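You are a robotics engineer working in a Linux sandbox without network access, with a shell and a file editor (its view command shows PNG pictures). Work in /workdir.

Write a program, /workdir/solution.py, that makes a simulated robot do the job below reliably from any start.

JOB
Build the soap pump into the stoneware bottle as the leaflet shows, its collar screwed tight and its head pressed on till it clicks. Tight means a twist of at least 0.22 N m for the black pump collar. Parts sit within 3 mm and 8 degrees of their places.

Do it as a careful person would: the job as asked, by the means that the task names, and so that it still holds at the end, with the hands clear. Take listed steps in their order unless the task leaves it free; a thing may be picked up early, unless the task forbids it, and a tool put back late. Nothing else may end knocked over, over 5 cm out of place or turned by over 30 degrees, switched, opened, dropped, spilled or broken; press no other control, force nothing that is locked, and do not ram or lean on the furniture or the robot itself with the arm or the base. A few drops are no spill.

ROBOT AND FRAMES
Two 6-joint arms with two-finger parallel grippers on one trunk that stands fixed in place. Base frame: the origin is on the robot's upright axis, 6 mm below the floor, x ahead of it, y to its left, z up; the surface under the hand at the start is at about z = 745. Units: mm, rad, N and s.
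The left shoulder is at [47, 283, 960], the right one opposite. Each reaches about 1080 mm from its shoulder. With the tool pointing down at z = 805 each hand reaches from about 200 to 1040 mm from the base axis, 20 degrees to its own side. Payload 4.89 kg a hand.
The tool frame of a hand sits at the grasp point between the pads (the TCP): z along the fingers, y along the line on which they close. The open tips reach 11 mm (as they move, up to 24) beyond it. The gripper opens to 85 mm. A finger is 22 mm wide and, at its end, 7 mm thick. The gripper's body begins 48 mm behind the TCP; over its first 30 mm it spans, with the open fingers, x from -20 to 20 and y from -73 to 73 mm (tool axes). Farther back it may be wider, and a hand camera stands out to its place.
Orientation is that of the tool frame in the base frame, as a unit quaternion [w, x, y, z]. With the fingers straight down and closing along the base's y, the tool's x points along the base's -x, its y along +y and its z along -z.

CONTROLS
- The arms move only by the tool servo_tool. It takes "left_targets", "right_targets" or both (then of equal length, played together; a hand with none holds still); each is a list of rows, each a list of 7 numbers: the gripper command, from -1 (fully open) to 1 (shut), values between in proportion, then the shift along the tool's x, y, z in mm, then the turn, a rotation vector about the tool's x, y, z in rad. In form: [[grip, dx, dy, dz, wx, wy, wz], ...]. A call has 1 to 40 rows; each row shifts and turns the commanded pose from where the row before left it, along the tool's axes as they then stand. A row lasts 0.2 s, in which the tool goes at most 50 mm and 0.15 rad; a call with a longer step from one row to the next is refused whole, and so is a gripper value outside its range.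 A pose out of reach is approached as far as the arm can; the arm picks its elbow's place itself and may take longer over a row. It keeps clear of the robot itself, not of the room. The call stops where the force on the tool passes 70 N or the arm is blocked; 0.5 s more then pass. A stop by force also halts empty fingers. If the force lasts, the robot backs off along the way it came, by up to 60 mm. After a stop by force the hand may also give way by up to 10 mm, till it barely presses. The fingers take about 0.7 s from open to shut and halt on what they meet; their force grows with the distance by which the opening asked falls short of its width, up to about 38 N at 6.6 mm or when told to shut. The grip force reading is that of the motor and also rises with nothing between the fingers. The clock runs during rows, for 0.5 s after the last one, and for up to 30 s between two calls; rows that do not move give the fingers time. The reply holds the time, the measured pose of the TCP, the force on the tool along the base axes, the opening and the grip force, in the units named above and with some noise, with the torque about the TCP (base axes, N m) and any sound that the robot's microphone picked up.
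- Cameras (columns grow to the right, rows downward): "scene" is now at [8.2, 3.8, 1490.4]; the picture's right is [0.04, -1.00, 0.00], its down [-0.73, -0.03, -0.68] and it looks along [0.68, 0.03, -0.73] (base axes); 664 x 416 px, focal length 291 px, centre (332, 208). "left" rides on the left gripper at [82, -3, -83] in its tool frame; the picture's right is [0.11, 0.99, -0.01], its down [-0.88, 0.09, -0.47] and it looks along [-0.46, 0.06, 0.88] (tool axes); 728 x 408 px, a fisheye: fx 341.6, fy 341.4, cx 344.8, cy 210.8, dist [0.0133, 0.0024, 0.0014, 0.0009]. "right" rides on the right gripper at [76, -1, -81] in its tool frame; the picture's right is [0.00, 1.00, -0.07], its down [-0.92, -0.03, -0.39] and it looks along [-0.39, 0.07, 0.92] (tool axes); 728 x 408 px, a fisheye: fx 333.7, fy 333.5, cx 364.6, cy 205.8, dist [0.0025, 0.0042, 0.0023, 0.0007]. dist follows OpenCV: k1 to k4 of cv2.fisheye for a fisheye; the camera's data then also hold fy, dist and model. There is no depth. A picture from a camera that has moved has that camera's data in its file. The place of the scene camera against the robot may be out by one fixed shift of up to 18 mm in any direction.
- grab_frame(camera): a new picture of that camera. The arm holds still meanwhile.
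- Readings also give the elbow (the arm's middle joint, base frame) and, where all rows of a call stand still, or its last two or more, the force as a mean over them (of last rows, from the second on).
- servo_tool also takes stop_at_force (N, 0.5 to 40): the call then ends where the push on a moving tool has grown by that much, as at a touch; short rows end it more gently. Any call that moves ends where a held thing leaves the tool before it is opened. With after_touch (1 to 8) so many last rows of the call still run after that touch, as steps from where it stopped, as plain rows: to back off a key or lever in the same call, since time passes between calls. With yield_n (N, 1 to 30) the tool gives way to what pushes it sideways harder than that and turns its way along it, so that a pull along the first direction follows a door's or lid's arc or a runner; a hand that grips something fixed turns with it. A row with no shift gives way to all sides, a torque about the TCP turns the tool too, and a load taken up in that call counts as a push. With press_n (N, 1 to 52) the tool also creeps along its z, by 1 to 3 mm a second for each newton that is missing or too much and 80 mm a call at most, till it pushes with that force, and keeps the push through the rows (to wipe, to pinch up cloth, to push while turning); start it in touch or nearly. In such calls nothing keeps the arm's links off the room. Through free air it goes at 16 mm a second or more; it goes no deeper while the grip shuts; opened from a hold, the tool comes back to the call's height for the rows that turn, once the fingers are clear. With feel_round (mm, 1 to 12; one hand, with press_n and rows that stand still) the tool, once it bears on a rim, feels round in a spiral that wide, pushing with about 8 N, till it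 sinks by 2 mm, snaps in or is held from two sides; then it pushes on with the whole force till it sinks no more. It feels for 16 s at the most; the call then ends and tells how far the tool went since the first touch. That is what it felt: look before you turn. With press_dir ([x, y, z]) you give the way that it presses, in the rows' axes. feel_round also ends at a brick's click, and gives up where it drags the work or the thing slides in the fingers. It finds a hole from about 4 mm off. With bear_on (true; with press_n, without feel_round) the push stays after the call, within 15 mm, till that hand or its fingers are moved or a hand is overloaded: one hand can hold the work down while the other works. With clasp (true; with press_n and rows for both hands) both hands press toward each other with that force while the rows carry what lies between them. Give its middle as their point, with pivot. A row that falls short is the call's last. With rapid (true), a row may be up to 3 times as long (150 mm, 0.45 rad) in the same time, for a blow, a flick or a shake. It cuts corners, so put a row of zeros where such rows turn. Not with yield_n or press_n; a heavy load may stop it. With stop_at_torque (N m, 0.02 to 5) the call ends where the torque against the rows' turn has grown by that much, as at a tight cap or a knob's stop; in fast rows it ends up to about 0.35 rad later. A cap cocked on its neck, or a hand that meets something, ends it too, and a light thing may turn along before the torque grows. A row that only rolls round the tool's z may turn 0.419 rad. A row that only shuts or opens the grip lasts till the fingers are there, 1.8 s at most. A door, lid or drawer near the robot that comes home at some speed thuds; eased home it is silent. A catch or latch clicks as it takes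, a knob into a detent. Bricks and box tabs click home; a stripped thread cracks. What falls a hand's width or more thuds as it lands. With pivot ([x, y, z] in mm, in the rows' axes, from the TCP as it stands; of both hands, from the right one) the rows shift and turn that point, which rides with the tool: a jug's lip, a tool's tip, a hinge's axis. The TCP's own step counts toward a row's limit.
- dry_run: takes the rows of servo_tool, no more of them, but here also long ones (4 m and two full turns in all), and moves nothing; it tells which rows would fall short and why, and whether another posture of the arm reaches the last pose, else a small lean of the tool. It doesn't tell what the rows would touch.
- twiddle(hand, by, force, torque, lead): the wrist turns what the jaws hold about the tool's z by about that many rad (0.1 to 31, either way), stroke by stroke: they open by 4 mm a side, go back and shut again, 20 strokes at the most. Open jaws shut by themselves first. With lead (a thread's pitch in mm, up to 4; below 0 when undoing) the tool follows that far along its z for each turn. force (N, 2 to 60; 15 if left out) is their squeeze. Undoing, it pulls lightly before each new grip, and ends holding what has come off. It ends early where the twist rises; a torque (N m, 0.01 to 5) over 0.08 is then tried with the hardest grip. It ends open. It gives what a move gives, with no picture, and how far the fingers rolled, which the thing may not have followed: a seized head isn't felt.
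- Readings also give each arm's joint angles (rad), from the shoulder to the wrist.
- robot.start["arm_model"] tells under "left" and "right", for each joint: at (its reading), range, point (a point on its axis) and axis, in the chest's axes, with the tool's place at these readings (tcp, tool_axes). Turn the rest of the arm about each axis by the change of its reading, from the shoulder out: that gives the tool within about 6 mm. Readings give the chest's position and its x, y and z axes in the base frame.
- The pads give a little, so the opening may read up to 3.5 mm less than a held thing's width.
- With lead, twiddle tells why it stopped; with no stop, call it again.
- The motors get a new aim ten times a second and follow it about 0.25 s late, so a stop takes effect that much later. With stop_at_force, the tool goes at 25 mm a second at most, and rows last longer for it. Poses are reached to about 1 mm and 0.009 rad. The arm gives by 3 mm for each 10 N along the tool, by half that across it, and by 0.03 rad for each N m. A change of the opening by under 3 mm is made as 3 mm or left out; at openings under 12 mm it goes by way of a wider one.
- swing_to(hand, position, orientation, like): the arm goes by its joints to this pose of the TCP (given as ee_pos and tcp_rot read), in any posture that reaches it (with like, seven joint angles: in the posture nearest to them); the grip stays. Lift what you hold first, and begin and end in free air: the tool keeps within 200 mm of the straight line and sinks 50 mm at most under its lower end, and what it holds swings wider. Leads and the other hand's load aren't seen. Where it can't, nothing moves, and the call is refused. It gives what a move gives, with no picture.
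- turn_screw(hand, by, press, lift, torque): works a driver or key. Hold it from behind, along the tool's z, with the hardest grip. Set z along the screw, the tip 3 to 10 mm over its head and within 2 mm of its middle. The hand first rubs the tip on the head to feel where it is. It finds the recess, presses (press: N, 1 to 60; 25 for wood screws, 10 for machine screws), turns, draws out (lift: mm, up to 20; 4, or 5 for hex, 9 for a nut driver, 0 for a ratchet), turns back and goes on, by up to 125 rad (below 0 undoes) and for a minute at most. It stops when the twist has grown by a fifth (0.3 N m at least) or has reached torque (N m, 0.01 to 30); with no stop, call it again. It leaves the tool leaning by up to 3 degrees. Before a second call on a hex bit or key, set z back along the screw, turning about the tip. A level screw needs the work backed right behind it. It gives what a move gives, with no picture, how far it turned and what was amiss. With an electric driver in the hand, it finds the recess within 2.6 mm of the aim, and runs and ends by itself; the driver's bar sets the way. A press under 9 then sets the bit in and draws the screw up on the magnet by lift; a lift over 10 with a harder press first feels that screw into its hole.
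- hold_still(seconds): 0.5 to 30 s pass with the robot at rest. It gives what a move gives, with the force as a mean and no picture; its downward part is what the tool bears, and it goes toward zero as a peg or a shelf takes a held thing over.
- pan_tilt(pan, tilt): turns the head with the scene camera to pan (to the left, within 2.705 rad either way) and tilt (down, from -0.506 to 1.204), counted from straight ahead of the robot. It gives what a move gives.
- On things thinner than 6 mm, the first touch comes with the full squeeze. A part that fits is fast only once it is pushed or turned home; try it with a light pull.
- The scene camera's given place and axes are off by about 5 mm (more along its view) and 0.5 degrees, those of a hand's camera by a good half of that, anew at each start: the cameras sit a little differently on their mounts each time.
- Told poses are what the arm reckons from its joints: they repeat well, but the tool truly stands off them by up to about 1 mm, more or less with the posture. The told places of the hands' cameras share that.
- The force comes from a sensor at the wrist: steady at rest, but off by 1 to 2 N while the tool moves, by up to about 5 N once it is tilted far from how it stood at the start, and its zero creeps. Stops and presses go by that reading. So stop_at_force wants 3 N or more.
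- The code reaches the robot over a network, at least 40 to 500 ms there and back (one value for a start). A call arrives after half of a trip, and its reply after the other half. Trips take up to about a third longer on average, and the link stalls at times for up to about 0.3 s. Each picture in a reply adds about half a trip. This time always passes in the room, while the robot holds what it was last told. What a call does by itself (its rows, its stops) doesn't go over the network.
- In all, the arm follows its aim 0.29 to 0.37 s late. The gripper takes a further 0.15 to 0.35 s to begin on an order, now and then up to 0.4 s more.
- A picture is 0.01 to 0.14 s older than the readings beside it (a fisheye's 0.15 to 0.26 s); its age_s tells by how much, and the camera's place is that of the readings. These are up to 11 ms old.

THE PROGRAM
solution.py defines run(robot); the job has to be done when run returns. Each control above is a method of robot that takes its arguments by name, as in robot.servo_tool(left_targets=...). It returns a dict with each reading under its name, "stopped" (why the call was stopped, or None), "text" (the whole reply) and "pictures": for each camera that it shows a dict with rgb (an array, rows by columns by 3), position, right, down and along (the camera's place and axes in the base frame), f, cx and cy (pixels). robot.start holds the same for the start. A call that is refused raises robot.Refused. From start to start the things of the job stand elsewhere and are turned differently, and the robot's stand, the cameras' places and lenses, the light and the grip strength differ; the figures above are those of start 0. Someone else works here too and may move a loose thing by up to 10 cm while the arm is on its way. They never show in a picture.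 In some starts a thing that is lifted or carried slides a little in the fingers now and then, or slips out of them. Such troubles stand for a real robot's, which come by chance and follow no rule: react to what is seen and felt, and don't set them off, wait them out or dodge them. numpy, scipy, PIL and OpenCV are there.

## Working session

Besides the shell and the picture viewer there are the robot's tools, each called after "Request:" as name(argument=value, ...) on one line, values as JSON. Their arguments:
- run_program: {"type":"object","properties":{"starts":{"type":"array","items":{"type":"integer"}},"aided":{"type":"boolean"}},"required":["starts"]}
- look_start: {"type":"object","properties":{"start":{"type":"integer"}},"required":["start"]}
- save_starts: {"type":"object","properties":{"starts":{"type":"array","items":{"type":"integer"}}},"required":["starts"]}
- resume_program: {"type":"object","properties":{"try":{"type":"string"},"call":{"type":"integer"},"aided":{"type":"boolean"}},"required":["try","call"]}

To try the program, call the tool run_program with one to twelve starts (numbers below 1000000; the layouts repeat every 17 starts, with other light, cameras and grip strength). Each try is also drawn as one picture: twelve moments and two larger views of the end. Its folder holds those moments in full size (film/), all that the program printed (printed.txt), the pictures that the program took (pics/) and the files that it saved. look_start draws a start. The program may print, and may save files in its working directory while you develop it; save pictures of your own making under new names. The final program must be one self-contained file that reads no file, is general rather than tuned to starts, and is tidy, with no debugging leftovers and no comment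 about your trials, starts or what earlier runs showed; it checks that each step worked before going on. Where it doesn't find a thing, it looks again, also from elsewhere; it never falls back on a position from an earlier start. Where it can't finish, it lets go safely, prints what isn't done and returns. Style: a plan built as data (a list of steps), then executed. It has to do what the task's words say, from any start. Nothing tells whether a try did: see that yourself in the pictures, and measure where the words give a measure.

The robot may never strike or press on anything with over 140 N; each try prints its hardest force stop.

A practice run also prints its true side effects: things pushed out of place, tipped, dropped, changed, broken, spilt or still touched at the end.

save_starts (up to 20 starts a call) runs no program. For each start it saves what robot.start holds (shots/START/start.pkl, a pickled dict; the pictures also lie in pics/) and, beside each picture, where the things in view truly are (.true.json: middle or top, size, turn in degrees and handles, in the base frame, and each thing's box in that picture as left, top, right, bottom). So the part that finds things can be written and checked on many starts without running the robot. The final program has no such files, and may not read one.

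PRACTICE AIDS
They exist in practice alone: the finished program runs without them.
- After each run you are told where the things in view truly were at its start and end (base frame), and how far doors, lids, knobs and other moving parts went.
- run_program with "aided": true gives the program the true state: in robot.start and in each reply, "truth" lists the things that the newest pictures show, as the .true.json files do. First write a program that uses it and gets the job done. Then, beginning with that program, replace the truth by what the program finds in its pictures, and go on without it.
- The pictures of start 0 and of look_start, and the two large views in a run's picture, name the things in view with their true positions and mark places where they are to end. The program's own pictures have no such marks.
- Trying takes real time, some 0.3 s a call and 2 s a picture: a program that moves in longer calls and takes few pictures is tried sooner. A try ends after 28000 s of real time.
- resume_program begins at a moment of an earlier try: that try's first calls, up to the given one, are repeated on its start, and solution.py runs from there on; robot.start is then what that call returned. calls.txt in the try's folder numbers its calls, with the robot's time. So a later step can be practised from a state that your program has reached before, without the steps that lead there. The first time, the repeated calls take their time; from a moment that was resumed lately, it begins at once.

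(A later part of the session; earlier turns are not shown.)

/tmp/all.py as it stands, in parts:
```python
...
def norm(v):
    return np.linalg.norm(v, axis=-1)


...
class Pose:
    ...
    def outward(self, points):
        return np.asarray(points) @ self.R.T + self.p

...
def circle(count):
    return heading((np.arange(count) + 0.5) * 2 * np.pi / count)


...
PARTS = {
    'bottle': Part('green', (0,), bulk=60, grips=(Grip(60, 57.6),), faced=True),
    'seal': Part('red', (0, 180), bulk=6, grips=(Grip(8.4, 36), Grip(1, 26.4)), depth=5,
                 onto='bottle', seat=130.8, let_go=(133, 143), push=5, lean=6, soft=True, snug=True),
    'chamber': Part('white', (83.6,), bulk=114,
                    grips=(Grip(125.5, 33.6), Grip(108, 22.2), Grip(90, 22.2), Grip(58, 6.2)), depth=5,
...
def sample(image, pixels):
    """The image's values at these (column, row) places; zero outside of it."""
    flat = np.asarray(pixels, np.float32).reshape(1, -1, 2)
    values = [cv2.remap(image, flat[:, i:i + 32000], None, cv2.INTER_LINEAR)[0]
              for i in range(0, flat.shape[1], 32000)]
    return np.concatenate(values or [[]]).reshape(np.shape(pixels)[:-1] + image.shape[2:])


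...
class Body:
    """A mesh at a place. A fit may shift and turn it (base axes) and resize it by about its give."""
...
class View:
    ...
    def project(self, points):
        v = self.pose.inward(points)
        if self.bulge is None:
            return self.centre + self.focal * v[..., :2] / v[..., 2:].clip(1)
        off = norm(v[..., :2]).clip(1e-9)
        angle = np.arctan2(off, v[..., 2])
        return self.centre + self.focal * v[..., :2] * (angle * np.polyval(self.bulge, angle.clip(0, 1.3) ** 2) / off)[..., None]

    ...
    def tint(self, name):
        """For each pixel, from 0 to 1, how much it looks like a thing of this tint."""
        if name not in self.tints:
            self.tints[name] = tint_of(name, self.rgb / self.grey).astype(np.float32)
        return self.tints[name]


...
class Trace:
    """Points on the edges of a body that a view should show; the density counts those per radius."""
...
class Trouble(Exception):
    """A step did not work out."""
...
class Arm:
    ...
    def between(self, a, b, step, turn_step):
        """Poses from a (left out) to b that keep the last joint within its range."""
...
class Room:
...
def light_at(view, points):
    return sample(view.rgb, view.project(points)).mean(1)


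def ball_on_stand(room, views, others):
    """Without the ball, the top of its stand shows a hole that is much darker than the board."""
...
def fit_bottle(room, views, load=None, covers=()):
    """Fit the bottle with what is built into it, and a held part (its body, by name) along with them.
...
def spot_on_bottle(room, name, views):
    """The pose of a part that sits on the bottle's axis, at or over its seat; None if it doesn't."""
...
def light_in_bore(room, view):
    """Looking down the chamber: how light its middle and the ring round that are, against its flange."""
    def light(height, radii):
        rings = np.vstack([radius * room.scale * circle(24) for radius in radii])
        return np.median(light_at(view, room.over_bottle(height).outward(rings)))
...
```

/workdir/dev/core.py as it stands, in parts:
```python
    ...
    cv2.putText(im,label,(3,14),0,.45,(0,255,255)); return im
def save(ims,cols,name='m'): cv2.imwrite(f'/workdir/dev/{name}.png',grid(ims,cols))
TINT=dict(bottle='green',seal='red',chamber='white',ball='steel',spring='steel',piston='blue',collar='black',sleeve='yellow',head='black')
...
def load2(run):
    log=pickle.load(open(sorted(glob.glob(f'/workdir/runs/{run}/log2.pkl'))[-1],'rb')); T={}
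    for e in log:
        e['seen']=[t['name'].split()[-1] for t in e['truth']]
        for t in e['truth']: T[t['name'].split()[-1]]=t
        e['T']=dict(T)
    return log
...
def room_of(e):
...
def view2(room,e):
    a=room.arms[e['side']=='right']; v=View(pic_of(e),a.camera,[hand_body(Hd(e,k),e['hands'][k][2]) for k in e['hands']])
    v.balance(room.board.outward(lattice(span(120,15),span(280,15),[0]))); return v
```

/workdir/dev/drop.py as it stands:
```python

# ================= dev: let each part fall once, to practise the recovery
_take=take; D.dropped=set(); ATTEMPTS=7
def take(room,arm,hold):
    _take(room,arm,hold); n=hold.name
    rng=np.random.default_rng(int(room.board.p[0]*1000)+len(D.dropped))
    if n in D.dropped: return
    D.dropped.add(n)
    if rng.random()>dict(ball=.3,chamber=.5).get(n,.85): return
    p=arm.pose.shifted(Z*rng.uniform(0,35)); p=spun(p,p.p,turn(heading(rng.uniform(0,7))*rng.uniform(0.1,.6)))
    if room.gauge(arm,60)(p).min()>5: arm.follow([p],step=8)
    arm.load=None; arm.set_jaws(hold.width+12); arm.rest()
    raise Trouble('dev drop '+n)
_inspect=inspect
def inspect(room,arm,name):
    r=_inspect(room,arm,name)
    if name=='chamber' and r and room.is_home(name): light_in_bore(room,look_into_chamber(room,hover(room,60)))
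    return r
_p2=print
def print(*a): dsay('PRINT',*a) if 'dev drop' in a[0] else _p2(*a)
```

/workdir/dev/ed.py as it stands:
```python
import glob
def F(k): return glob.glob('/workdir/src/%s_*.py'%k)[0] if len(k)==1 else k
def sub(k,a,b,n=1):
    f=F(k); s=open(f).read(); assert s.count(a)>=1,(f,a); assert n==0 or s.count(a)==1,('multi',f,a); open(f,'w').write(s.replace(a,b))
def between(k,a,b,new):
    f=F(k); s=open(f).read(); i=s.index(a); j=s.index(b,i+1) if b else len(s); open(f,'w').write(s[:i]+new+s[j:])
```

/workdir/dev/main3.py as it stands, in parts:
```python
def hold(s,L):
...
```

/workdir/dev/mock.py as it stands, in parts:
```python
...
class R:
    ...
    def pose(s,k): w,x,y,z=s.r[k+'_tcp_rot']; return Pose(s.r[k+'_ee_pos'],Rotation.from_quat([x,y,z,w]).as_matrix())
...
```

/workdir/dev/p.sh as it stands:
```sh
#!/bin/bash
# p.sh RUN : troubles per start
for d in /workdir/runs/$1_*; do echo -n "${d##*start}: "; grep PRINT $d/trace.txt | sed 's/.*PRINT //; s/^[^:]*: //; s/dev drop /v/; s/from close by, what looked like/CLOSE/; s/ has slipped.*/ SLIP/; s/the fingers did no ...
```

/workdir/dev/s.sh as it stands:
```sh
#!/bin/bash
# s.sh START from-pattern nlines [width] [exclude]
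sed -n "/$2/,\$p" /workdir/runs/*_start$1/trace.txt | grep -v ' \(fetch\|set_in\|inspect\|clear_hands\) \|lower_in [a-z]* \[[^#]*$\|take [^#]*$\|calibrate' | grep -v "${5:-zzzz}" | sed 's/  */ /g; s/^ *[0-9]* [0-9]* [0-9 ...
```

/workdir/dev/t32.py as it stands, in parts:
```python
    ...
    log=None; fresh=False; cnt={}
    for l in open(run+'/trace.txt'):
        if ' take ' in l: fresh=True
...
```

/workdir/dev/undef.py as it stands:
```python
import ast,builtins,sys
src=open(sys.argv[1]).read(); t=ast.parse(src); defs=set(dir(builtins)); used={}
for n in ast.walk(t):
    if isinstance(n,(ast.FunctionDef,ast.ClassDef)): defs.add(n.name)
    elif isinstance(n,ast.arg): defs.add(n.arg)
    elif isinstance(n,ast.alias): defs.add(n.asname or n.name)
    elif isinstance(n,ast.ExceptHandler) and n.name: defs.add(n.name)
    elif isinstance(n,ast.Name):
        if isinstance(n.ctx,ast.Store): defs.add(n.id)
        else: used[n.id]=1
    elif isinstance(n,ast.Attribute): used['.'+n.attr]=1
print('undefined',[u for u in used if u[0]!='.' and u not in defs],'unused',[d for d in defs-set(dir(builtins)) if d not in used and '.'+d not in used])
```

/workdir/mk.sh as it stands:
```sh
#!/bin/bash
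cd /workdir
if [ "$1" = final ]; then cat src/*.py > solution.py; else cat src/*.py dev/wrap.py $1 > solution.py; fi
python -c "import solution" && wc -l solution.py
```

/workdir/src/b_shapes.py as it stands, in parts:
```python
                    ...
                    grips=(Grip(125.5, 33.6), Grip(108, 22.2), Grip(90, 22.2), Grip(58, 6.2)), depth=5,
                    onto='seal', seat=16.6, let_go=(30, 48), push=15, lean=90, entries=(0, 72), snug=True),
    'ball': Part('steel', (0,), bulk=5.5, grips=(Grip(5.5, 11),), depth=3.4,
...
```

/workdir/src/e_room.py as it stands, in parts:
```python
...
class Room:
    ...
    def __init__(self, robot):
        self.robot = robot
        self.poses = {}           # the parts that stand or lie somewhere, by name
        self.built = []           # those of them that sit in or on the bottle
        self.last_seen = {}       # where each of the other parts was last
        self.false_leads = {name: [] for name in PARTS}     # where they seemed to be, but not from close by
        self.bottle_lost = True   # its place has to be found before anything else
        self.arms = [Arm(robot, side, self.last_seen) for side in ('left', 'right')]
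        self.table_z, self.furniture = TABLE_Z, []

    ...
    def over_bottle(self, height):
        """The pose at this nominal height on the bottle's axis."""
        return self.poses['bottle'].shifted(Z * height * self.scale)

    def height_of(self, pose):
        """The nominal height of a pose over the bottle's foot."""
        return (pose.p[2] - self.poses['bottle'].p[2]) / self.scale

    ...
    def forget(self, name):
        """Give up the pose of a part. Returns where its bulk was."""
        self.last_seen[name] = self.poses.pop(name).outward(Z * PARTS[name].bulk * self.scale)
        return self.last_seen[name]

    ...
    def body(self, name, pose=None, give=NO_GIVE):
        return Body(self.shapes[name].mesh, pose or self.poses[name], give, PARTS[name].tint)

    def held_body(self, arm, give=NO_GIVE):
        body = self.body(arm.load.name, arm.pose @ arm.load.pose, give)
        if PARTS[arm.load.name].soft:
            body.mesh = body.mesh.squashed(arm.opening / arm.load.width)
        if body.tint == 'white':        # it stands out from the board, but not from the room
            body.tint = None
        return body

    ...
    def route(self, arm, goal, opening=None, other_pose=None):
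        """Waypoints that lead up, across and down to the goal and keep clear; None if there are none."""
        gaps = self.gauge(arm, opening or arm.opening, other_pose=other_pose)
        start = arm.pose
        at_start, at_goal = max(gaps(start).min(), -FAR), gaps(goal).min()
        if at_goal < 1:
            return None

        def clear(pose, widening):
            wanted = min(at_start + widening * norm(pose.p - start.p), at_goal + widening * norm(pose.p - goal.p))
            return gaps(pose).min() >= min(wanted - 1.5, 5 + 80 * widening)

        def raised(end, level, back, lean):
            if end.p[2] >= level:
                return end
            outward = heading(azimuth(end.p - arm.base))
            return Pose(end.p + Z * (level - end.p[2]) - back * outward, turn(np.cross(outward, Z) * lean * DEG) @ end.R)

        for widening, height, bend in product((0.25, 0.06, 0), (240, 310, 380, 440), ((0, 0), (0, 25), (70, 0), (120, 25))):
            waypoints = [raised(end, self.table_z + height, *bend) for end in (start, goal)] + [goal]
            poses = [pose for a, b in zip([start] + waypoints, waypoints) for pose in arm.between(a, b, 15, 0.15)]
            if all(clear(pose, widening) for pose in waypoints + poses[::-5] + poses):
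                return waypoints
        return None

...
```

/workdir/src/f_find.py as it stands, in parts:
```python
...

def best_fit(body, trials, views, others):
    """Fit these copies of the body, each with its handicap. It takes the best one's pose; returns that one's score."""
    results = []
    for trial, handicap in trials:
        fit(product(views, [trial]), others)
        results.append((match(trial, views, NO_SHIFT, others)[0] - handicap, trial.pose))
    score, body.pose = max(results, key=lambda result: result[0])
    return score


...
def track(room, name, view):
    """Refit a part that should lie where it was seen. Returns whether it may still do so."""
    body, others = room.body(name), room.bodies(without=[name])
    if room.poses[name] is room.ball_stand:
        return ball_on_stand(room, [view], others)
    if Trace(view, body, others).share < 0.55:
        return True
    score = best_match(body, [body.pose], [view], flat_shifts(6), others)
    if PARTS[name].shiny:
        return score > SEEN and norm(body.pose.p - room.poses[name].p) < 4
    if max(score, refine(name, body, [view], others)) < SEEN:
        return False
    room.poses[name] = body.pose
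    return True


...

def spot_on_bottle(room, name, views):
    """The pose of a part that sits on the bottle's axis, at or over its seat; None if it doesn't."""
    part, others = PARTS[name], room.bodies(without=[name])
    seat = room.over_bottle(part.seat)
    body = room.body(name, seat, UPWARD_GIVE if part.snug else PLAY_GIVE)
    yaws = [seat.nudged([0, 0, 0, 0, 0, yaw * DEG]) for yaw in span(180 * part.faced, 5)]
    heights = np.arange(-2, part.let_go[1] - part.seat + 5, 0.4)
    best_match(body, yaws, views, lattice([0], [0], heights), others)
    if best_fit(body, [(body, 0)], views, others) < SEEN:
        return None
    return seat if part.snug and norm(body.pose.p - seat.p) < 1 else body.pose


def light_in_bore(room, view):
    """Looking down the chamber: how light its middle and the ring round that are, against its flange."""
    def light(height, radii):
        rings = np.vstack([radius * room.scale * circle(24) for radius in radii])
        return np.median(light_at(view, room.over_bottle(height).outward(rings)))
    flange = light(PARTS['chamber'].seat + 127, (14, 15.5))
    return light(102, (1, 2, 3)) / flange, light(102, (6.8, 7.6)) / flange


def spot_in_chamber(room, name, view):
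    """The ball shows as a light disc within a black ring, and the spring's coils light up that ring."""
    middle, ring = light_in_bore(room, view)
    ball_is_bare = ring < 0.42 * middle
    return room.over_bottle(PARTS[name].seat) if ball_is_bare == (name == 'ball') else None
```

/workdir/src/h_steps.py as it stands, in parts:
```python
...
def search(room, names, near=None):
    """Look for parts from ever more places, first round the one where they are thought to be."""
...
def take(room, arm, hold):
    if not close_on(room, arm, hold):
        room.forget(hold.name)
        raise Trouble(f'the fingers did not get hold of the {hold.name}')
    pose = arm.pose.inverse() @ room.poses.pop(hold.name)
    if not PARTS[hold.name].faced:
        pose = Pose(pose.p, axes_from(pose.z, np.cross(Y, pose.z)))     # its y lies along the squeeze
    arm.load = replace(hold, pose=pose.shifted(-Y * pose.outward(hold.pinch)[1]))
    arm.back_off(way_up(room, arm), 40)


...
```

```bash
cd /workdir && cat > /tmp/e2.py <<'EOF'
import sys; sys.path.insert(0,'/workdir/dev')
from ed import *
sub('b',"let_go=(30, 48), push=15","let_go=(30, 48), push=32")
sub('f','''    if room.poses[name] is room.ball_stand:
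        return ball_on_stand(room, [view], others)
    if Trace(view, body, others).share < 0.55:
''','''    if room.poses[name] is room.ball_stand or Trace(view, body, others).share < 0.55:
''')
sub('h','''        room.forget(hold.name)
        raise Trouble(f'the fingers did not get''','''        place = room.forget(hold.name)
        if arm.opening < 3:
            room.false_leads[hold.name].append(place)
        raise Trouble(f'the fingers did not get''')
sub('e',"# where they seemed to be, but not from close by","# where they seemed to be, but were not")
EOF
python /tmp/e2.py; ./mk.sh; cat dev/core.py | head -50; cat > dev/t34.py <<'EOF'
# on-bottle scores with the part there and not there, with and without tint
from core import *
import core
order=['seal','chamber','piston','collar','sleeve','head']; R={}
_bf=core.best_fit
def bf(*a): r=_bf(*a); bf.s=r; return r
spot_on_bottle.__globals__['best_fit']=bf
for run in sorted(glob.glob('../runs/033_*')+glob.glob('../runs/027_*')):
    last={}
    for l in open(run+'/trace.txt'):
        m=re.search(r'spot_on_bottle (\w+) #(\d+)',l)
        if m: last.setdefault(m[1],[]).append(int(m[2]))
    log=load2(run.split('/')[-1])
    for k,n in enumerate(order):
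        for there,idx in ((1,last.get(n,[])[:1]),(0,last.get(order[k-1],[])[-1:] if k else [])):
            for i in idx:
                room=room_of(log[min(i+1,len(log)-1)]); vs=[view2(room,log[j]) for j in (i-1,i)]
                for a in room.arms: a.load=None
                fit_bottle(room,vs); tint=PARTS[n].tint
                for t in (tint,None):
                    PARTS[n]=replace(PARTS[n],tint=t); spot_on_bottle(room,n,vs); R.setdefault((n,t,there),[]).append(bf.s)
                PARTS[n]=replace(PARTS[n],tint=tint)
for k in sorted(R,key=str): print(k,len(R[k]),np.percentile(R[k],[0,10,50,90,100]))
EOF
cd dev; time python t34.py
```

```text
1984 solution.py
import os
os.environ['OMP_NUM_THREADS']='1'; os.environ['OPENBLAS_NUM_THREADS']='1'
import glob,pickle,sys,time,re
for f in sorted(glob.glob('/workdir/src/*.py')): exec(compile(open(f).read(),f,'exec'))
cv2.setNumThreads(1)
np.set_printoptions(precision=2,suppress=True,linewidth=200)
from geo import grid
def load(run):
    log=pickle.load(open(f'/workdir/runs/{run}/log.pkl','rb')); T={}
    for e in log:
        e['seen']=[t['name'].split()[-1] for t in e.get('truth',[])]
        for t in e.get('truth',[]): T[t['name'].split()[-1]]=t
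        e['T']=dict(T)
    return log
def overlay(view,bodies,c=None,half=None,n=400,gamma=0.6,label='',others=(),img=None):
    c=bodies[0].middle if c is None else c; half=half or bodies[0].mesh.radius*1.25
    uv=view.project(c); k=n/(2*half/view.pixel_size(c))
    M=np.array([[-k,0,n/2+k*uv[0]],[0,-k,n/2+k*uv[1]]])
    src=view.rgb if img is None else np.dstack([img*255]*3)
    im=cv2.warpAffine((255*(src.clip(0,255)/255.)**gamma).astype(np.uint8)[...,::-1].copy(),M,(n,n),flags=cv2.INTER_CUBIC)
    for b in bodies:
        t=Trace(view,b,[*bodies,*others],b.mesh.radius/view.pixel_size(b.middle)/max(1,7/k))
        for p,o in zip(t.pixels,t.outline):
            q=M@[*p,1]; cv2.circle(im,(int(round(q[0])),int(round(q[1]))),1,(0,255,0) if o else (255,0,255),-1)
    cv2.putText(im,label,(3,14),0,.45,(0,255,255)); return im
def save(ims,cols,name='m'): cv2.imwrite(f'/workdir/dev/{name}.png',grid(ims,cols))
TINT=dict(bottle='green',seal='red',chamber='white',ball='steel',spring='steel',piston='blue',collar='black',sleeve='yellow',head='black')
def true_pose(n,t,shape):
    c=np.array(t['centre'])
    if n=='chamber' and t['tilt']>45:
        a=heading((t['yaw']-90)*DEG)*np.cos(6.3*DEG)+Z*np.sin(6.3*DEG); R=axes_from(a,Z)
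    else: R=turn(Z*(t['yaw']-90)*DEG)
    return Pose(c-R@shape.mesh.middle,R)
def true_board(log):
    b=[e['T']['board'] for e in log if 'board' in e['T']][0]; k=b['size'][0]/640
    return Body(board_mesh(),Pose([*b['centre'][:2],b['foot_top_z'][0]+BOARD_THICKNESS*k],turn(Z*(b['yaw']+90)*DEG)),(.4,.4,.6,0,0,.006,.001),size=k)
def Hd(e,side=None): return Pose(*e['hands'][side or e['side']][:2])
def views_of(log,board,cams=None):
    cams={} if cams is None else cams
    for e in log:
        if e['side']=='scene': continue
        cam=cams.setdefault(e['side'],Camera(Hd(e),e['pic']))
        e['view']=View(e['pic'],cam,Hd(e),[hand_body(Hd(e,k),e['hands'][k][2]) for k in e['hands']])
        e['view'].balance(board.pose.outward(lattice(span(120,20),span(280,20),[0])))
    return cams
class Rb: pass
_start=pickle.load(open('/workdir/shots/5/start.pkl','rb'))
def load2(run):
    log=pickle.load(open(sorted(glob.glob(f'/workdir/runs/{run}/log2.pkl'))[-1],'rb')); T={}
    for e in log:
('chamber', 'white', 0) 24 [0.17 0.19 0.23 0.24 0.26]
('chamber', 'white', 1) 22 [0.24 0.28 0.4  0.49 0.52]
('chamber', None, 0) 24 [0.4  0.44 0.51 0.54 0.55]
('chamber', None, 1) 22 [0.57 0.58 0.69 0.74 0.76]
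('collar', 'black', 0) 18 [0.03 0.04 0.07 0.08 0.09]
('collar', 'black', 1) 18 [0.53 0.55 0.57 0.62 0.64]
('collar', None, 0) 18 [0.1  0.13 0.27 0.39 0.45]
('collar', None, 1) 18 [0.62 0.64 0.67 0.73 0.73]
('head', 'black', 0) 17 [0.   0.02 0.05 0.07 0.07]
('head', 'black', 1) 17 [0.57 0.6  0.65 0.68 0.71]
('head', None, 0) 17 [0.02 0.05 0.08 0.11 0.13]
('head', None, 1) 17 [0.66 0.68 0.72 0.75 0.78]
('piston', 'blue', 0) 22 [-0.02 -0.01  0.03  0.08  0.13]
('piston', 'blue', 1) 18 [0.49 0.54 0.62 0.66 0.71]
('piston', None, 0) 22 [-0.02 -0.01  0.07  0.16  0.31]
('piston', None, 1) 18 [0.57 0.6  0.65 0.7  0.76]
('seal', 'red', 1) 24 [0.46 0.6  0.64 0.66 0.68]
('seal', None, 1) 24 [0.53 0.76 0.82 0.85 0.87]
('sleeve', 'yellow', 0) 18 [-0.02 -0.01  0.03  0.15  0.18]
('sleeve', 'yellow', 1) 17 [0.55 0.58 0.6  0.65 0.67]
('sleeve', None, 0) 18 [-0.02 -0.01  0.09  0.29  0.35]
('sleeve', None, 1) 17 [0.7  0.71 0.74 0.76 0.76]
real	1m49.260s
user	1m48.491s
sys	0m0.598s
```

```bash
cd /workdir && cat > /tmp/e3.py <<'EOF'
import sys; sys.path.insert(0,'/workdir/dev')
from ed import *
sub('e','''        if body.tint == 'white':        # it stands out from the board, but not from the room
            body.tint = None
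''','')
sub('e','''        return Body(self.shapes[name].mesh, pose or self.poses[name], give, PARTS[name].tint)
''','''        body = Body(self.shapes[name].mesh, pose or self.poses[name], give, PARTS[name].tint)
        if body.tint == 'white' and body.middle[2] > self.board.p[2] + 50:
            body.tint = None        # white stands out from the board, but not from the room
        return body
''')
sub('f','''def spot_on_bottle(room, name, views):''','''def flange_points(room, chamber):
    """Points on the top of the flange of the chamber at this pose."""
    return chamber.outward(np.vstack([radius * circle(24) + 127 * Z for radius in (14, 15.5)]) * room.scale)


def spot_on_bottle(room, name, views):''')
sub('f','''        return None
    return seat if part.snug''','''        return None
    if name == 'chamber':       # the bare seal has much the same edges as its flange
        if np.mean([sample(view.tint('red'), view.project(flange_points(room, body.pose))) for view in views]) > 0.4:
            return None
    return seat if part.snug''')
sub('f','''    def light(height, radii):
        rings = np.vstack([radius * room.scale * circle(24) for radius in radii])
        return np.median(light_at(view, room.over_bottle(height).outward(rings)))
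    flange = light(PARTS['chamber'].seat + 127, (14, 15.5))
    return light(102, (1, 2, 3)) / flange, light(102, (6.8, 7.6)) / flange


def spot_in_chamber(room, name, view):
    """The ball shows as a light disc within a black ring, and the spring's coils light up that ring."""
    middle, ring = light_in_bore(room, view)
    ball_is_bare = ring < 0.42 * middle
''','''    rings = np.vstack([radius * room.scale * circle(24) for radius in radii])
    return np.median(light_at(view, room.over_bottle(102).outward(rings)))


def spot_in_chamber(room, name, view):
    """The ball shows as a light disc within a black ring, and the spring's coils light up that ring."""
    ball_is_bare = light_in_bore(room, view, (6.8, 7.6)) < 0.42 * light_in_bore(room, view, (1, 2, 3))
''')
sub('f','''def light_in_bore(room, view):
    """Looking down the chamber: how light its middle and the ring round that are, against its flange."""''','''def light_in_bore(room, view, radii):
    """Looking down the chamber: how light it is at the ball's level, this far off the axis."""''')
sub('/workdir/dev/t34.py','''                for t in (tint,None):
                    PARTS[n]=replace(PARTS[n],tint=t); spot_on_bottle(room,n,vs); R.setdefault((n,t,there),[]).append(bf.s)
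                PARTS[n]=replace(PARTS[n],tint=tint)''','''                r=spot_on_bottle(room,n,vs); R.setdefault((n,'score',there),[]).append(bf.s); R.setdefault((n,'h',there),[]).append(room.height_of(bf.b.pose))
                R.setdefault((n,'red',there),[]).append(np.mean([sample(view.tint('red'), view.project(flange_points(room, bf.b.pose))) for view in vs]))''')
sub('/workdir/dev/t34.py','bf.s=r;','bf.s=r; bf.b=a[0];')
sub('/workdir/dev/t34.py',"for k,n in enumerate(order):","for k,n in [(1,'chamber')]:")
EOF
python /tmp/e3.py; ./mk.sh; cd dev; time python t34.py
```

```text
1989 solution.py
('chamber', 'h', 0) 24 [10.5  11.27 13.71 13.93 14.08]
('chamber', 'h', 1) 22 [13.96 16.45 16.51 16.66 16.72]
('chamber', 'red', 0) 24 [0.7  0.9  0.99 1.   1.  ]
('chamber', 'red', 1) 22 [0.   0.   0.   0.01 0.18]
('chamber', 'score', 0) 24 [0.4  0.44 0.51 0.54 0.55]
('chamber', 'score', 1) 22 [0.57 0.61 0.69 0.74 0.76]
real	0m11.655s
user	0m11.358s
sys	0m0.276s
```

```bash
cd /workdir && cat > /tmp/e4.py <<'EOF'
import sys; sys.path.insert(0,'/workdir/dev')
from ed import *
between('f','def flange_points','def spot_on_bottle','')
sub('f','''        if np.mean([sample(view.tint('red'), view.project(flange_points(room, body.pose))) for view in views]) > 0.4:
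            return None
    return seat if part.snug and norm(body.pose.p - seat.p) < 1 else body.pose
''','''        flange = body.pose.outward((14.7 * circle(24) + 127 * Z) * room.scale)
        if np.mean([sample(view.tint('red'), view.project(flange)) for view in views]) > 0.4:
            return None
    return seat if part.snug and body.pose.p[2] < seat.p[2] + 1 else body.pose
''')
between('/workdir/dev/drop.py','_inspect=inspect','_p2=print','')
sub('/workdir/dev/drop.py','dict(ball=.3,chamber=.5).get(n,.85)','dict(ball=.4,chamber=.4,head=1,collar=.6).get(n,.4)')
EOF
python /tmp/e4.py; cat src/*.py > /tmp/all.py; python dev/undef.py /tmp/all.py; ./mk.sh; python dev/mock.py 0.05 3 | tail -3; ./mk.sh dev/drop.py
```

```text
undefined [] unused ['__init__', '_', '__matmul__']
1985 solution.py
lower the white chamber through the seal: the bottle is not where it was
The pump is built.
calls 536 pics 110 t 0 real 50 cpu 50
2000 solution.py
```

Request:
run_program(starts=[136,137,138,139,140,141,142,143,144,145,146,149], aided=true)

```text
start 136: the program ran to its end; ended at 1059 s after 490 calls; force stops 0; side effects: none; picture: runs/036_start136/film.png
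truly, at the start (base frame, mm): red neck seal middle [553.0, 170.0, 759.0], turned 127.0 degrees; white pump chamber middle [782.0, 125.0, 764.0], turned -93.0 degrees; steel valve ball middle [613.0, 77.0, 772.0], turned -81.0 degrees; pump spring middle [849.0, -145.0, 768.0], turned 160.0 degrees; blue piston middle [672.0, 67.0, 783.0], turned 55.0 degrees; yellow lock sleeve middle [607.0, -208.0, 762.0], turned -158.0 degrees; black pump collar middle [828.0, -220.0, 769.0], turned -176.0 degrees; black pump head middle [628.0, -254.0, 766.0], turned -178.0 degrees; stoneware bottle middle [671.0, -102.0, 822.0], turned -81.0 degrees; pump parts board middle [724.0, -94.0, 777.0], turned -81.0 degrees
truly, at the end (base frame, mm): red neck seal middle [671.0, -103.0, 888.0], turned 86.0 degrees; white pump chamber middle [671.0, -103.0, 837.0], turned 41.0 degrees; steel valve ball middle [578.0, 388.0, 751.0], turned -67.0 degrees; pump spring middle [849.0, -145.0, 768.0], turned 160.0 degrees; blue piston middle [673.0, 67.0, 783.0], turned 55.0 degrees; yellow lock sleeve middle [607.0, -209.0, 762.0], turned -158.0 degrees; black pump collar middle [828.0, -220.0, 769.0], turned -176.0 degrees; black pump head middle [628.0, -254.0, 766.0], turned -178.0 degrees; stoneware bottle middle [671.0, -103.0, 822.0], turned -81.0 degrees
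let the ball into the chamber: from close by, what looked like the ball does not
let the ball into the chamber: from close by, what looked like the ball does not
let the ball into the chamber: from close by, what looked like the ball does not
Not done: let the ball into the chamber; set the s
calls 490 pics 131 t 1058 real 791 cpu 60

start 137: the program ran to its end; ended at 426 s after 223 calls; force stops 0; side effects: none; picture: runs/036_start137/film.png
truly, at the start (base frame, mm): red neck seal middle [489.0, 158.0, 747.0], turned -124.0 degrees; white pump chamber middle [686.0, 215.0, 752.0], turned 22.0 degrees; steel valve ball middle [542.0, 278.0, 759.0], turned -88.0 degrees; pump spring middle [672.0, -7.0, 755.0], turned 104.0 degrees; blue piston middle [683.0, 29.0, 770.0], turned -47.0 degrees; yellow lock sleeve middle [486.0, -92.0, 745.0], turned 13.0 degrees; black pump collar middle [740.0, -25.0, 756.0], turned -93.0 degrees; black pump head middle [557.0, -159.0, 753.0], turned -26.0 degrees; stoneware bottle middle [578.0, 99.0, 808.0], turned -88.0 degrees; pump parts board middle [630.0, 101.0, 764.0], turned -88.0 degrees; pump leaflet middle [886.0, 118.0, 866.0], turned -87.0 degrees
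truly, at the end (base frame, mm): red neck seal middle [578.0, 98.0, 871.0], turned -163.0 degrees; white pump chamber middle [578.0, 98.0, 822.0], turned -10.0 degrees; pump spring middle [707.0, -6.0, 750.0], turned 103.0 degrees; blue piston middle [683.0, 29.0, 770.0], turned -47.0 degrees; yellow lock sleeve middle [486.0, -92.0, 745.0], turned 13.0 degrees; black pump collar middle [740.0, -25.0, 756.0], turned -93.0 degrees; black pump head middle [557.0, -160.0, 753.0], turned -26.0 degrees; stoneware bottle middle [578.0, 98.0, 808.0], turned -87.0 degrees; pump parts board middle [630.0, 101.0, 764.0], turned -88.0 degrees
set the spring on the ball: no hand can get at the spring
set the spring on the ball: no hand can get at the spring
set the spring on the ball: no hand can get at the spring
Not done: set the spring on the ball; set the blue
calls 223 pics 53 t 426 real 438 cpu 34

start 138: the program ran to its end; ended at 1909 s after 993 calls; force stops 0; side effects: none; picture: runs/036_start138/film.png
truly, at the start (base frame, mm): red neck seal middle [459.0, -195.0, 753.0], turned -60.0 degrees; white pump chamber middle [759.0, -136.0, 767.0], turned 11.0 degrees; pump spring middle [798.0, -101.0, 771.0], turned 88.0 degrees; blue piston middle [740.0, 75.0, 786.0], turned -146.0 degrees; yellow lock sleeve middle [539.0, -173.0, 756.0], turned 6.0 degrees; black pump collar middle [662.0, -308.0, 772.0], turned 144.0 degrees; black pump head middle [568.0, -263.0, 769.0], turned 55.0 degrees; stoneware bottle middle [677.0, -66.0, 825.0], turned -102.0 degrees
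truly, at the end (base frame, mm): yellow lock sleeve middle [681.0, -65.0, 919.0], turned 96.0 degrees; black pump collar middle [681.0, -65.0, 896.0], turned -173.0 degrees; black pump head middle [665.0, -61.0, 939.0], turned -105.0 degrees; stoneware bottle middle [681.0, -65.0, 825.0], turned -101.0 degrees
set the spring on the ball: the spring has slipped out of the fingers
set the spring on the ball: the spring has slipped out of the fingers
set the blue piston on the spring: the piston has slipped out of the fingers
The pump is built.
calls 993 pics 204 t 1909 real 2110 cpu 123

start 139: the program ran to its end; ended at 1964 s after 785 calls; force stops 1, the hardest at 468 N; side effects: sp bottle tipped; sp board is still touched; picture: runs/036_start139/film.png
truly, at the start (base frame, mm): red neck seal middle [716.0, -147.0, 752.0], turned -16.0 degrees; white pump chamber middle [957.0, 218.0, 761.0], turned 5.0 degrees; pump spring middle [976.0, -128.0, 764.0], turned 101.0 degrees; blue piston middle [916.0, -135.0, 779.0], turned -63.0 degrees; yellow lock sleeve middle [692.0, 20.0, 750.0], turned 5.0 degrees; black pump collar middle [908.0, -213.0, 765.0], turned -89.0 degrees; black pump head middle [786.0, -251.0, 762.0], turned -13.0 degrees; stoneware bottle middle [809.0, -4.0, 818.0], turned -87.0 degrees; pump parts board middle [862.0, -1.0, 774.0], turned -87.0 degrees
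truly, at the end (base frame, mm): black pump collar middle [1027.0, 20.0, 779.0], turned 104.0 degrees; black pump head middle [914.0, -293.0, 762.0], turned 108.0 degrees; stoneware bottle middle [959.0, 3.0, 779.0], turned -76.0 degrees; pump parts board middle [915.0, -8.0, 774.0], turned -85.0 degrees; pump leaflet middle [1159.0, -11.0, 875.0], turned -85.0 degrees
set the head on, its nozzle over the label: the right arm finds no free way
while clearing the hands: the right arm finds no free way
while clearing the hands: the right arm finds no free way
Not done: set the head on, its nozzle over the lab
calls 785 pics 152 t 1964 real 2639 cpu 356

start 140: the program ran to its end; ended at 1416 s after 778 calls; force stops 0; side effects: none; picture: runs/036_start140/film.png
truly, at the start (base frame, mm): red neck seal middle [453.0, 28.0, 754.0], turned -150.0 degrees; white pump chamber middle [653.0, 10.0, 768.0], turned 131.0 degrees; steel valve ball middle [539.0, 203.0, 775.0], turned -87.0 degrees; pump spring middle [704.0, -47.0, 772.0], turned -153.0 degrees; blue piston middle [593.0, 81.0, 786.0], turned -63.0 degrees; yellow lock sleeve middle [499.0, 195.0, 766.0], turned 148.0 degrees; black pump collar middle [753.0, 46.0, 772.0], turned 112.0 degrees; black pump head middle [521.0, -174.0, 769.0], turned -154.0 degrees; stoneware bottle middle [578.0, 24.0, 824.0], turned -87.0 degrees; pump parts board middle [630.0, 27.0, 781.0], turned -87.0 degrees
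truly, at the end (base frame, mm): yellow lock sleeve middle [581.0, 25.0, 914.0], turned 6.0 degrees; black pump collar middle [581.0, 25.0, 892.0], turned -43.0 degrees; black pump head middle [565.0, 24.0, 934.0], turned -87.0 degrees; stoneware bottle middle [581.0, 25.0, 824.0], turned -87.0 degrees; pump parts board middle [630.0, 27.0, 781.0], turned -87.0 degrees
The pump is built.
calls 778 pics 154 t 1416 real 1737 cpu 89

start 141: the program ran to its end; ended at 1248 s after 633 calls; force stops 0; side effects: none; picture: runs/036_start141/film.png
truly, at the start (base frame, mm): red neck seal middle [572.0, -138.0, 760.0], turned -76.0 degrees; white pump chamber middle [821.0, 79.0, 764.0], turned -64.0 degrees; steel valve ball middle [638.0, 110.0, 772.0], turned -98.0 degrees; pump spring middle [650.0, -202.0, 768.0], turned -143.0 degrees; blue piston middle [747.0, 139.0, 783.0], turned 43.0 degrees; yellow lock sleeve middle [505.0, -161.0, 754.0], turned 74.0 degrees; black pump collar middle [806.0, -159.0, 769.0], turned 84.0 degrees; black pump head middle [532.0, -297.0, 766.0], turned -174.0 degrees; stoneware bottle middle [642.0, -77.0, 822.0], turned -98.0 degrees; pump parts board middle [695.0, -84.0, 778.0], turned -98.0 degrees
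truly, at the end (base frame, mm): yellow lock sleeve middle [643.0, -77.0, 914.0], turned 123.0 degrees; black pump collar middle [643.0, -77.0, 892.0], turned -177.0 degrees; black pump head middle [627.0, -74.0, 934.0], turned -99.0 degrees; stoneware bottle middle [643.0, -77.0, 822.0], turned -97.0 degrees
set the head on, its nozzle over the label: the head has slipped out of the fingers
set the head on, its nozzle over the label: the head has slipped out of the fingers
The pump is built.
calls 633 pics 124 t 1248 real 1628 cpu 79

start 142: the program ran to its end; ended at 1261 s after 531 calls; force stops 0; side effects: none; picture: runs/036_start142/film.png
truly, at the start (base frame, mm): red neck seal middle [505.0, 26.0, 755.0], turned 117.0 degrees; white pump chamber middle [644.0, -2.0, 760.0], turned -48.0 degrees; steel valve ball middle [527.0, 204.0, 768.0], turned -88.0 degrees; pump spring middle [597.0, -152.0, 764.0], turned -163.0 degrees; blue piston middle [698.0, 157.0, 779.0], turned 130.0 degrees; yellow lock sleeve middle [441.0, -106.0, 749.0], turned 114.0 degrees; black pump collar middle [689.0, -174.0, 765.0], turned 152.0 degrees; black pump head middle [359.0, -140.0, 753.0], turned 51.0 degrees; stoneware bottle middle [565.0, 16.0, 819.0], turned -88.0 degrees; pump parts board middle [620.0, 18.0, 773.0], turned -88.0 degrees; pump leaflet middle [886.0, 11.0, 874.0], turned -88.0 degrees
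truly, at the end (base frame, mm): red neck seal middle [565.0, 16.0, 886.0], turned -68.0 degrees; white pump chamber middle [565.0, 16.0, 834.0], turned 30.0 degrees; blue piston middle [510.0, 137.0, 779.0], turned -148.0 degrees; yellow lock sleeve middle [441.0, -106.0, 749.0], turned 114.0 degrees; black pump collar middle [689.0, -174.0, 765.0], turned 152.0 degrees; black pump head middle [359.0, -140.0, 753.0], turned 51.0 degrees; stoneware bottle middle [565.0, 16.0, 819.0], turned -88.0 degrees; pump parts board middle [620.0, 18.0, 773.0], turned -88.0 degrees; pump leaflet middle [886.0, 11.0, 874.0], turned -88.0 degrees
set the spring on the ball: from close by, what looked like the spring does not
set the blue piston on the spring: the left arm finds no free way
while clearing the hands: the left arm finds no free way
Not done: set the blue piston on the spring; press
calls 531 pics 114 t 1260 real 1125 cpu 229

start 143: the program ran to its end; ended at 1480 s after 686 calls; force stops 0; side effects: none; picture: runs/036_start143/film.png
truly, at the start (base frame, mm): red neck seal middle [806.0, 236.0, 747.0], turned -11.0 degrees; white pump chamber middle [935.0, 10.0, 752.0], turned -22.0 degrees; pump spring middle [775.0, 61.0, 755.0], turned 156.0 degrees; blue piston middle [826.0, 126.0, 769.0], turned 41.0 degrees; yellow lock sleeve middle [670.0, -325.0, 749.0], turned 129.0 degrees; black pump collar middle [864.0, -219.0, 756.0], turned -85.0 degrees; black pump head middle [665.0, -189.0, 753.0], turned -158.0 degrees; stoneware bottle middle [766.0, -50.0, 807.0], turned -103.0 degrees
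truly, at the end (base frame, mm): yellow lock sleeve middle [768.0, -50.0, 897.0], turned -165.0 degrees; black pump collar middle [768.0, -49.0, 876.0], turned -32.0 degrees; black pump head middle [752.0, -46.0, 917.0], turned -103.0 degrees
set the red seal into the neck: the seal has slipped out of the fingers
The pump is built.
calls 686 pics 135 t 1480 real 1778 cpu 81

start 144: the program ran to its end; ended at 378 s after 193 calls; force stops 0; side effects: none; picture: runs/036_start144/film.png
truly, at the start (base frame, mm): red neck seal middle [716.0, -4.0, 756.0], turned -47.0 degrees; white pump chamber middle [914.0, 36.0, 761.0], turned 14.0 degrees; steel valve ball middle [775.0, 100.0, 768.0], turned -104.0 degrees; pump spring middle [769.0, -179.0, 764.0], turned 88.0 degrees; blue piston middle [813.0, -131.0, 779.0], turned -30.0 degrees; yellow lock sleeve middle [680.0, -144.0, 758.0], turned -92.0 degrees; black pump collar middle [838.0, -51.0, 765.0], turned -71.0 degrees; black pump head middle [643.0, -272.0, 762.0], turned -138.0 degrees; stoneware bottle middle [759.0, -85.0, 817.0], turned -104.0 degrees; pump parts board middle [811.0, -97.0, 773.0], turned -104.0 degrees
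truly, at the end (base frame, mm): red neck seal middle [760.0, -85.0, 882.0], turned -98.0 degrees; white pump chamber middle [760.0, -86.0, 832.0], turned 127.0 degrees; steel valve ball middle [984.0, -58.0, 747.0], turned -39.0 degrees; pump spring middle [769.0, -179.0, 764.0], turned 88.0 degrees; blue piston middle [814.0, -131.0, 779.0], turned -30.0 degrees; yellow lock sleeve middle [680.0, -144.0, 758.0], turned -92.0 degrees; black pump collar middle [838.0, -51.0, 765.0], turned -71.0 degrees; black pump head middle [643.0, -272.0, 762.0], turned -138.0 degrees
nate([thing.give for thing in things])
ValueError: need at least one array to concatenate

calls 193 pics 47 t 378 real 384 cpu 29

start 145: the program ran to its end; ended at 2173 s after 942 calls; force stops 0; side effects: none; picture: runs/036_start145/film.png
truly, at the start (base frame, mm): red neck seal middle [602.0, 226.0, 748.0], turned -108.0 degrees; white pump chamber middle [802.0, 233.0, 753.0], turned -90.0 degrees; pump spring middle [822.0, 159.0, 757.0], turned -99.0 degrees; blue piston middle [875.0, -111.0, 771.0], turned -165.0 degrees; yellow lock sleeve middle [592.0, -99.0, 743.0], turned -66.0 degrees; black pump collar middle [798.0, 15.0, 758.0], turned 122.0 degrees; black pump head middle [673.0, -37.0, 755.0], turned -55.0 degrees; stoneware bottle middle [709.0, 37.0, 809.0], turned -77.0 degrees; pump parts board middle [759.0, 49.0, 766.0], turned -77.0 degrees
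truly, at the end (base frame, mm): yellow lock sleeve middle [705.0, 41.0, 899.0], turned -14.0 degrees; black pump collar middle [705.0, 41.0, 877.0], turned 112.0 degrees; black pump head middle [689.0, 37.0, 918.0], turned -75.0 degrees; stoneware bottle middle [705.0, 41.0, 809.0], turned -76.0 degrees
lower the white chamber through the seal: the chamber has slipped out of the fingers
let the ball into the chamber: the fingers did not get hold of the ball
set the spring on the ball: the spring has slipped out of the fingers
The pump is built.
calls 942 pics 197 t 2173 real 2373 cpu 121

start 146: the program ran to its end; ended at 1382 s after 691 calls; force stops 0; side effects: none; picture: runs/036_start146/film.png
truly, at the start (base frame, mm): red neck seal middle [589.0, 88.0, 746.0], turned -71.0 degrees; white pump chamber middle [778.0, 151.0, 760.0], turned 6.0 degrees; pump spring middle [897.0, 23.0, 764.0], turned 159.0 degrees; blue piston middle [842.0, 192.0, 778.0], turned -113.0 degrees; yellow lock sleeve middle [748.0, -169.0, 758.0], turned 40.0 degrees; black pump collar middle [846.0, -144.0, 765.0], turned 50.0 degrees; black pump head middle [696.0, 33.0, 762.0], turned -62.0 degrees; stoneware bottle middle [780.0, 8.0, 817.0], turned -76.0 degrees
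truly, at the end (base frame, mm): yellow lock sleeve middle [782.0, 6.0, 908.0], turned 84.0 degrees; black pump collar middle [781.0, 6.0, 886.0], turned -83.0 degrees; black pump head middle [766.0, 1.0, 927.0], turned -72.0 degrees
set the head on, its nozzle over the label: the head has slipped out of the fingers
The pump is built.
calls 691 pics 137 t 1382 real 1650 cpu 96

start 149: the program ran to its end; ended at 1351 s after 774 calls; force stops 0; side effects: none; picture: runs/036_start149/film.png
truly, at the start (base frame, mm): red neck seal middle [537.0, 135.0, 748.0], turned -80.0 degrees; white pump chamber middle [754.0, -193.0, 760.0], turned -159.0 degrees; steel valve ball middle [619.0, 48.0, 768.0], turned -85.0 degrees; pump spring middle [740.0, -275.0, 764.0], turned -39.0 degrees; blue piston middle [741.0, 53.0, 778.0], turned 42.0 degrees; yellow lock sleeve middle [557.0, -152.0, 750.0], turned -86.0 degrees; black pump collar middle [806.0, -133.0, 765.0], turned 30.0 degrees; black pump head middle [621.0, -302.0, 762.0], turned -15.0 degrees; stoneware bottle middle [661.0, -126.0, 815.0], turned -85.0 degrees; pump parts board middle [712.0, -122.0, 773.0], turned -85.0 degrees; pump leaflet middle [974.0, -87.0, 875.0], turned -87.0 degrees
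truly, at the end (base frame, mm): yellow lock sleeve middle [662.0, -129.0, 903.0], turned -34.0 degrees; black pump collar middle [662.0, -128.0, 882.0], turned -83.0 degrees; black pump head middle [646.0, -129.0, 923.0], turned -88.0 degrees; stoneware bottle middle [662.0, -128.0, 815.0], turned -85.0 degrees
set the red seal into the neck: the fingers did not get hold of the seal
set the red seal into the neck: the fingers did not get hold of the seal
set the red seal into the neck: the fingers did not get hold of the seal
The pump is built.
calls 774 pics 158 t 1350 real 1680 cpu 79
```

```bash
cd /workdir; dev/p.sh 036; sed -n '/install head/,$p' runs/036_start139/trace.txt | grep -v 'try_at' | cut -c1-170 | head -40; dev/s.sh 142 'install piston' 22 150 'try_at'
```

```text
136: vball|6 CLOSE ball does not|let ball into chamber; set spring on ball; set b|
137: vchamber|vspring|6 no hand can get at spring|set spring on ball; set blue piston on spring; p|
138: 2 spring SLIP|vspring|vpiston|piston SLIP|vhead|head SLIP|The pump is built.|
139: vchamber|vspring|vpiston|vcollar|vsleeve|vhead|24 right arm finds no free way|set head on, its nozzle over label; press head o|
140: vseal|vchamber|vball|vcollar|vsleeve|vhead|The pump is built.|
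141: vball|vhead|2 head SLIP|The pump is built.|
142: vseal|vball|vspring|CLOSE spring does not|vpiston|24 left arm finds no free way|set blue piston on spring; press piston home; se|
143: vseal|seal SLIP|vspring|vcollar|vhead|The pump is built.|
144: vchamber|vball|CRASH , in fit|
145: vchamber|chamber SLIP|NOHOLD ball|vspring|spring SLIP|vhead|NOHOLD head|The pump is built.|
146: vpiston|vcollar|vhead|head SLIP|The pump is built.|
149: 5 NOHOLD seal|vsleeve|vhead|The pump is built.|
 666 1490 1703 install head
 666 1490 1703   fetch head
 671 1503 1710     track head #133 -> True m0.62 | err [ 0.4 -1.   0.6] tilt 0/0 yaw 0.3
 671 1503 1710     take right head w29 lean 0 pad [ 0.  0. -6.]
 675 1513 1722     take right head w29 lean 0 pad [ 0.  0. -6.] #133 -> None m0.62 opening 29.3
 678 1518 1726 PRINT set the head on, its nozzle over the label: dev drop head
 678 1518 1726 clear_hands 
 680 1525 1729 install head
 680 1525 1729   fetch head
 680 1525 1729     search (head) [ 799.1 -235.   833. ]
 696 1559 1750       spot head None #137 -> P[ 829.6 -177.7  774.3] tilt 0.0 az 75 m0.55 | err [-0.1  0.3  0.6] tilt 180/180 yaw 179.9
 710 1594 1771     spot head ([ 829.6 -177.7  750.9]) #141 -> P[ 829.5 -177.8  774.2] tilt 0.0 az 75 m0.59 | err [-0.3  0.2  0.5] tilt 180/180 yaw -179.8
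 714 1606 1779     track head #142 -> True m0.58 | err [-2.2  0.4  0.5] tilt 180/180 yaw -178.8
 714 1606 1779     take right head w17 lean 128 pad [ 4. -0. -3.]
 718 1616 1790     take right head w17 lean 128 pad [ 4. -0. -3.] #142 -> None m0.58 opening 17.3
 718 1616 1790   put_down right
 720 1630 1804     STOP 19 (right hand): force 
 723 1635 1808   fetch head
 723 1635 1808     search (head) [ 865.3 -238.6  764.6]
 738 1670 1829       spot head None #146 -> P[ 861.7 -236.2  757.9] tilt 68.3 az -118 m0.28 | err [ 0.2 -0.3 -0. ] tilt 68/69 yaw -26.0
 752 1703 1850     spot head ([ 874.6 -244.4  750.9]) #150 -> P[ 861.4 -236.1  758. ] tilt 67.5 az -117 m0.25 | err [ 0.1 -0.2 -0. ] tilt 68/69 yaw -25.2
 756 1716 1857     track head #151 -> True m0.59 | err [ 0.6 -0.5 -0. ] tilt 68/69 yaw -25.5
 756 1716 1857     take right head w29 lean 70 pad [ 0.  0. -6.]
 760 1727 1869     take right head w29 lean 70 pad [ 0.  0. -6.] #151 -> None m0.59 opening 28.9
 760 1727 1869   put_down right
 762 1738 1880     STOP 21 (right hand): force 
 765 1744 1891   fetch head
 765 1744 1891     search (head) [ 819.5 -247.   770.1]
 766 1747 1899       STOP 3 (right hand): the force on the tool passed its limit at 468 N (the readings are from aft 
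 766 1747 1899       SOUND heard: thud
 766 1747 1926 PRINT set the head on, its nozzle over the label: the right arm finds no free way
 766 1747 1926 clear_hands 
 767 1779 1998   STOP 1 (right hand): the arm was blocked (forearm on something outside) 
 768 1780 2002 PRINT while clearing the hands: the right arm finds no free way
 768 1780 2002 clear_hands 
 769 1782 2008 PRINT while clearing the hands: the right arm finds no free way
 769 1782 2008 clear_hands 
 770 1784 2014 PRINT while clearing the hands: the right arm finds no free way
 770 1784 2014 install head
 770 1784 2014   fetch head
install piston
track piston #105 -> True m0.58 | err [0.1 -0.3 -0.5] tilt 0/0
take left piston w11 lean 0 pad [0.0 0.0 -9.] #105 -> None m0.58 opening 10.9
!! dev drop piston
install piston
search (piston) [697.2 161.4 842.0 ]
spot piston None #109 -> P[692.6 186.3 759.0 ] tilt 86.0 az -172 m0.69 | err [-0.6 0.6 0.0 ] tilt 94/94
spot piston ([689.1 210.0 749.8]) #112 -> P[692.7 186.3 759.0 ] tilt 86.0 az -172 m0.62 | err [-0.1 0.6 0.0 ] tilt 94/94
track piston #113 -> True m0.50 | err [0.9 0.6 0.0 ] tilt 94/94
take left piston w11 lean 42 pad [-7.0 -0.0 -3.5] #113 -> None m0.50 opening 10.9
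put_down left
STOP 20 (left hand): force 
search (piston) [509.6 137.1 798.3]
!! the left arm finds no free way
!! the left arm finds no free way
!! the left arm finds no free way
!! the left arm finds no free way
install piston
search (piston) [509.6 137.1 798.3]
!! the left arm finds no free way
!! the left arm finds no free way
!! the left arm finds no free way
```

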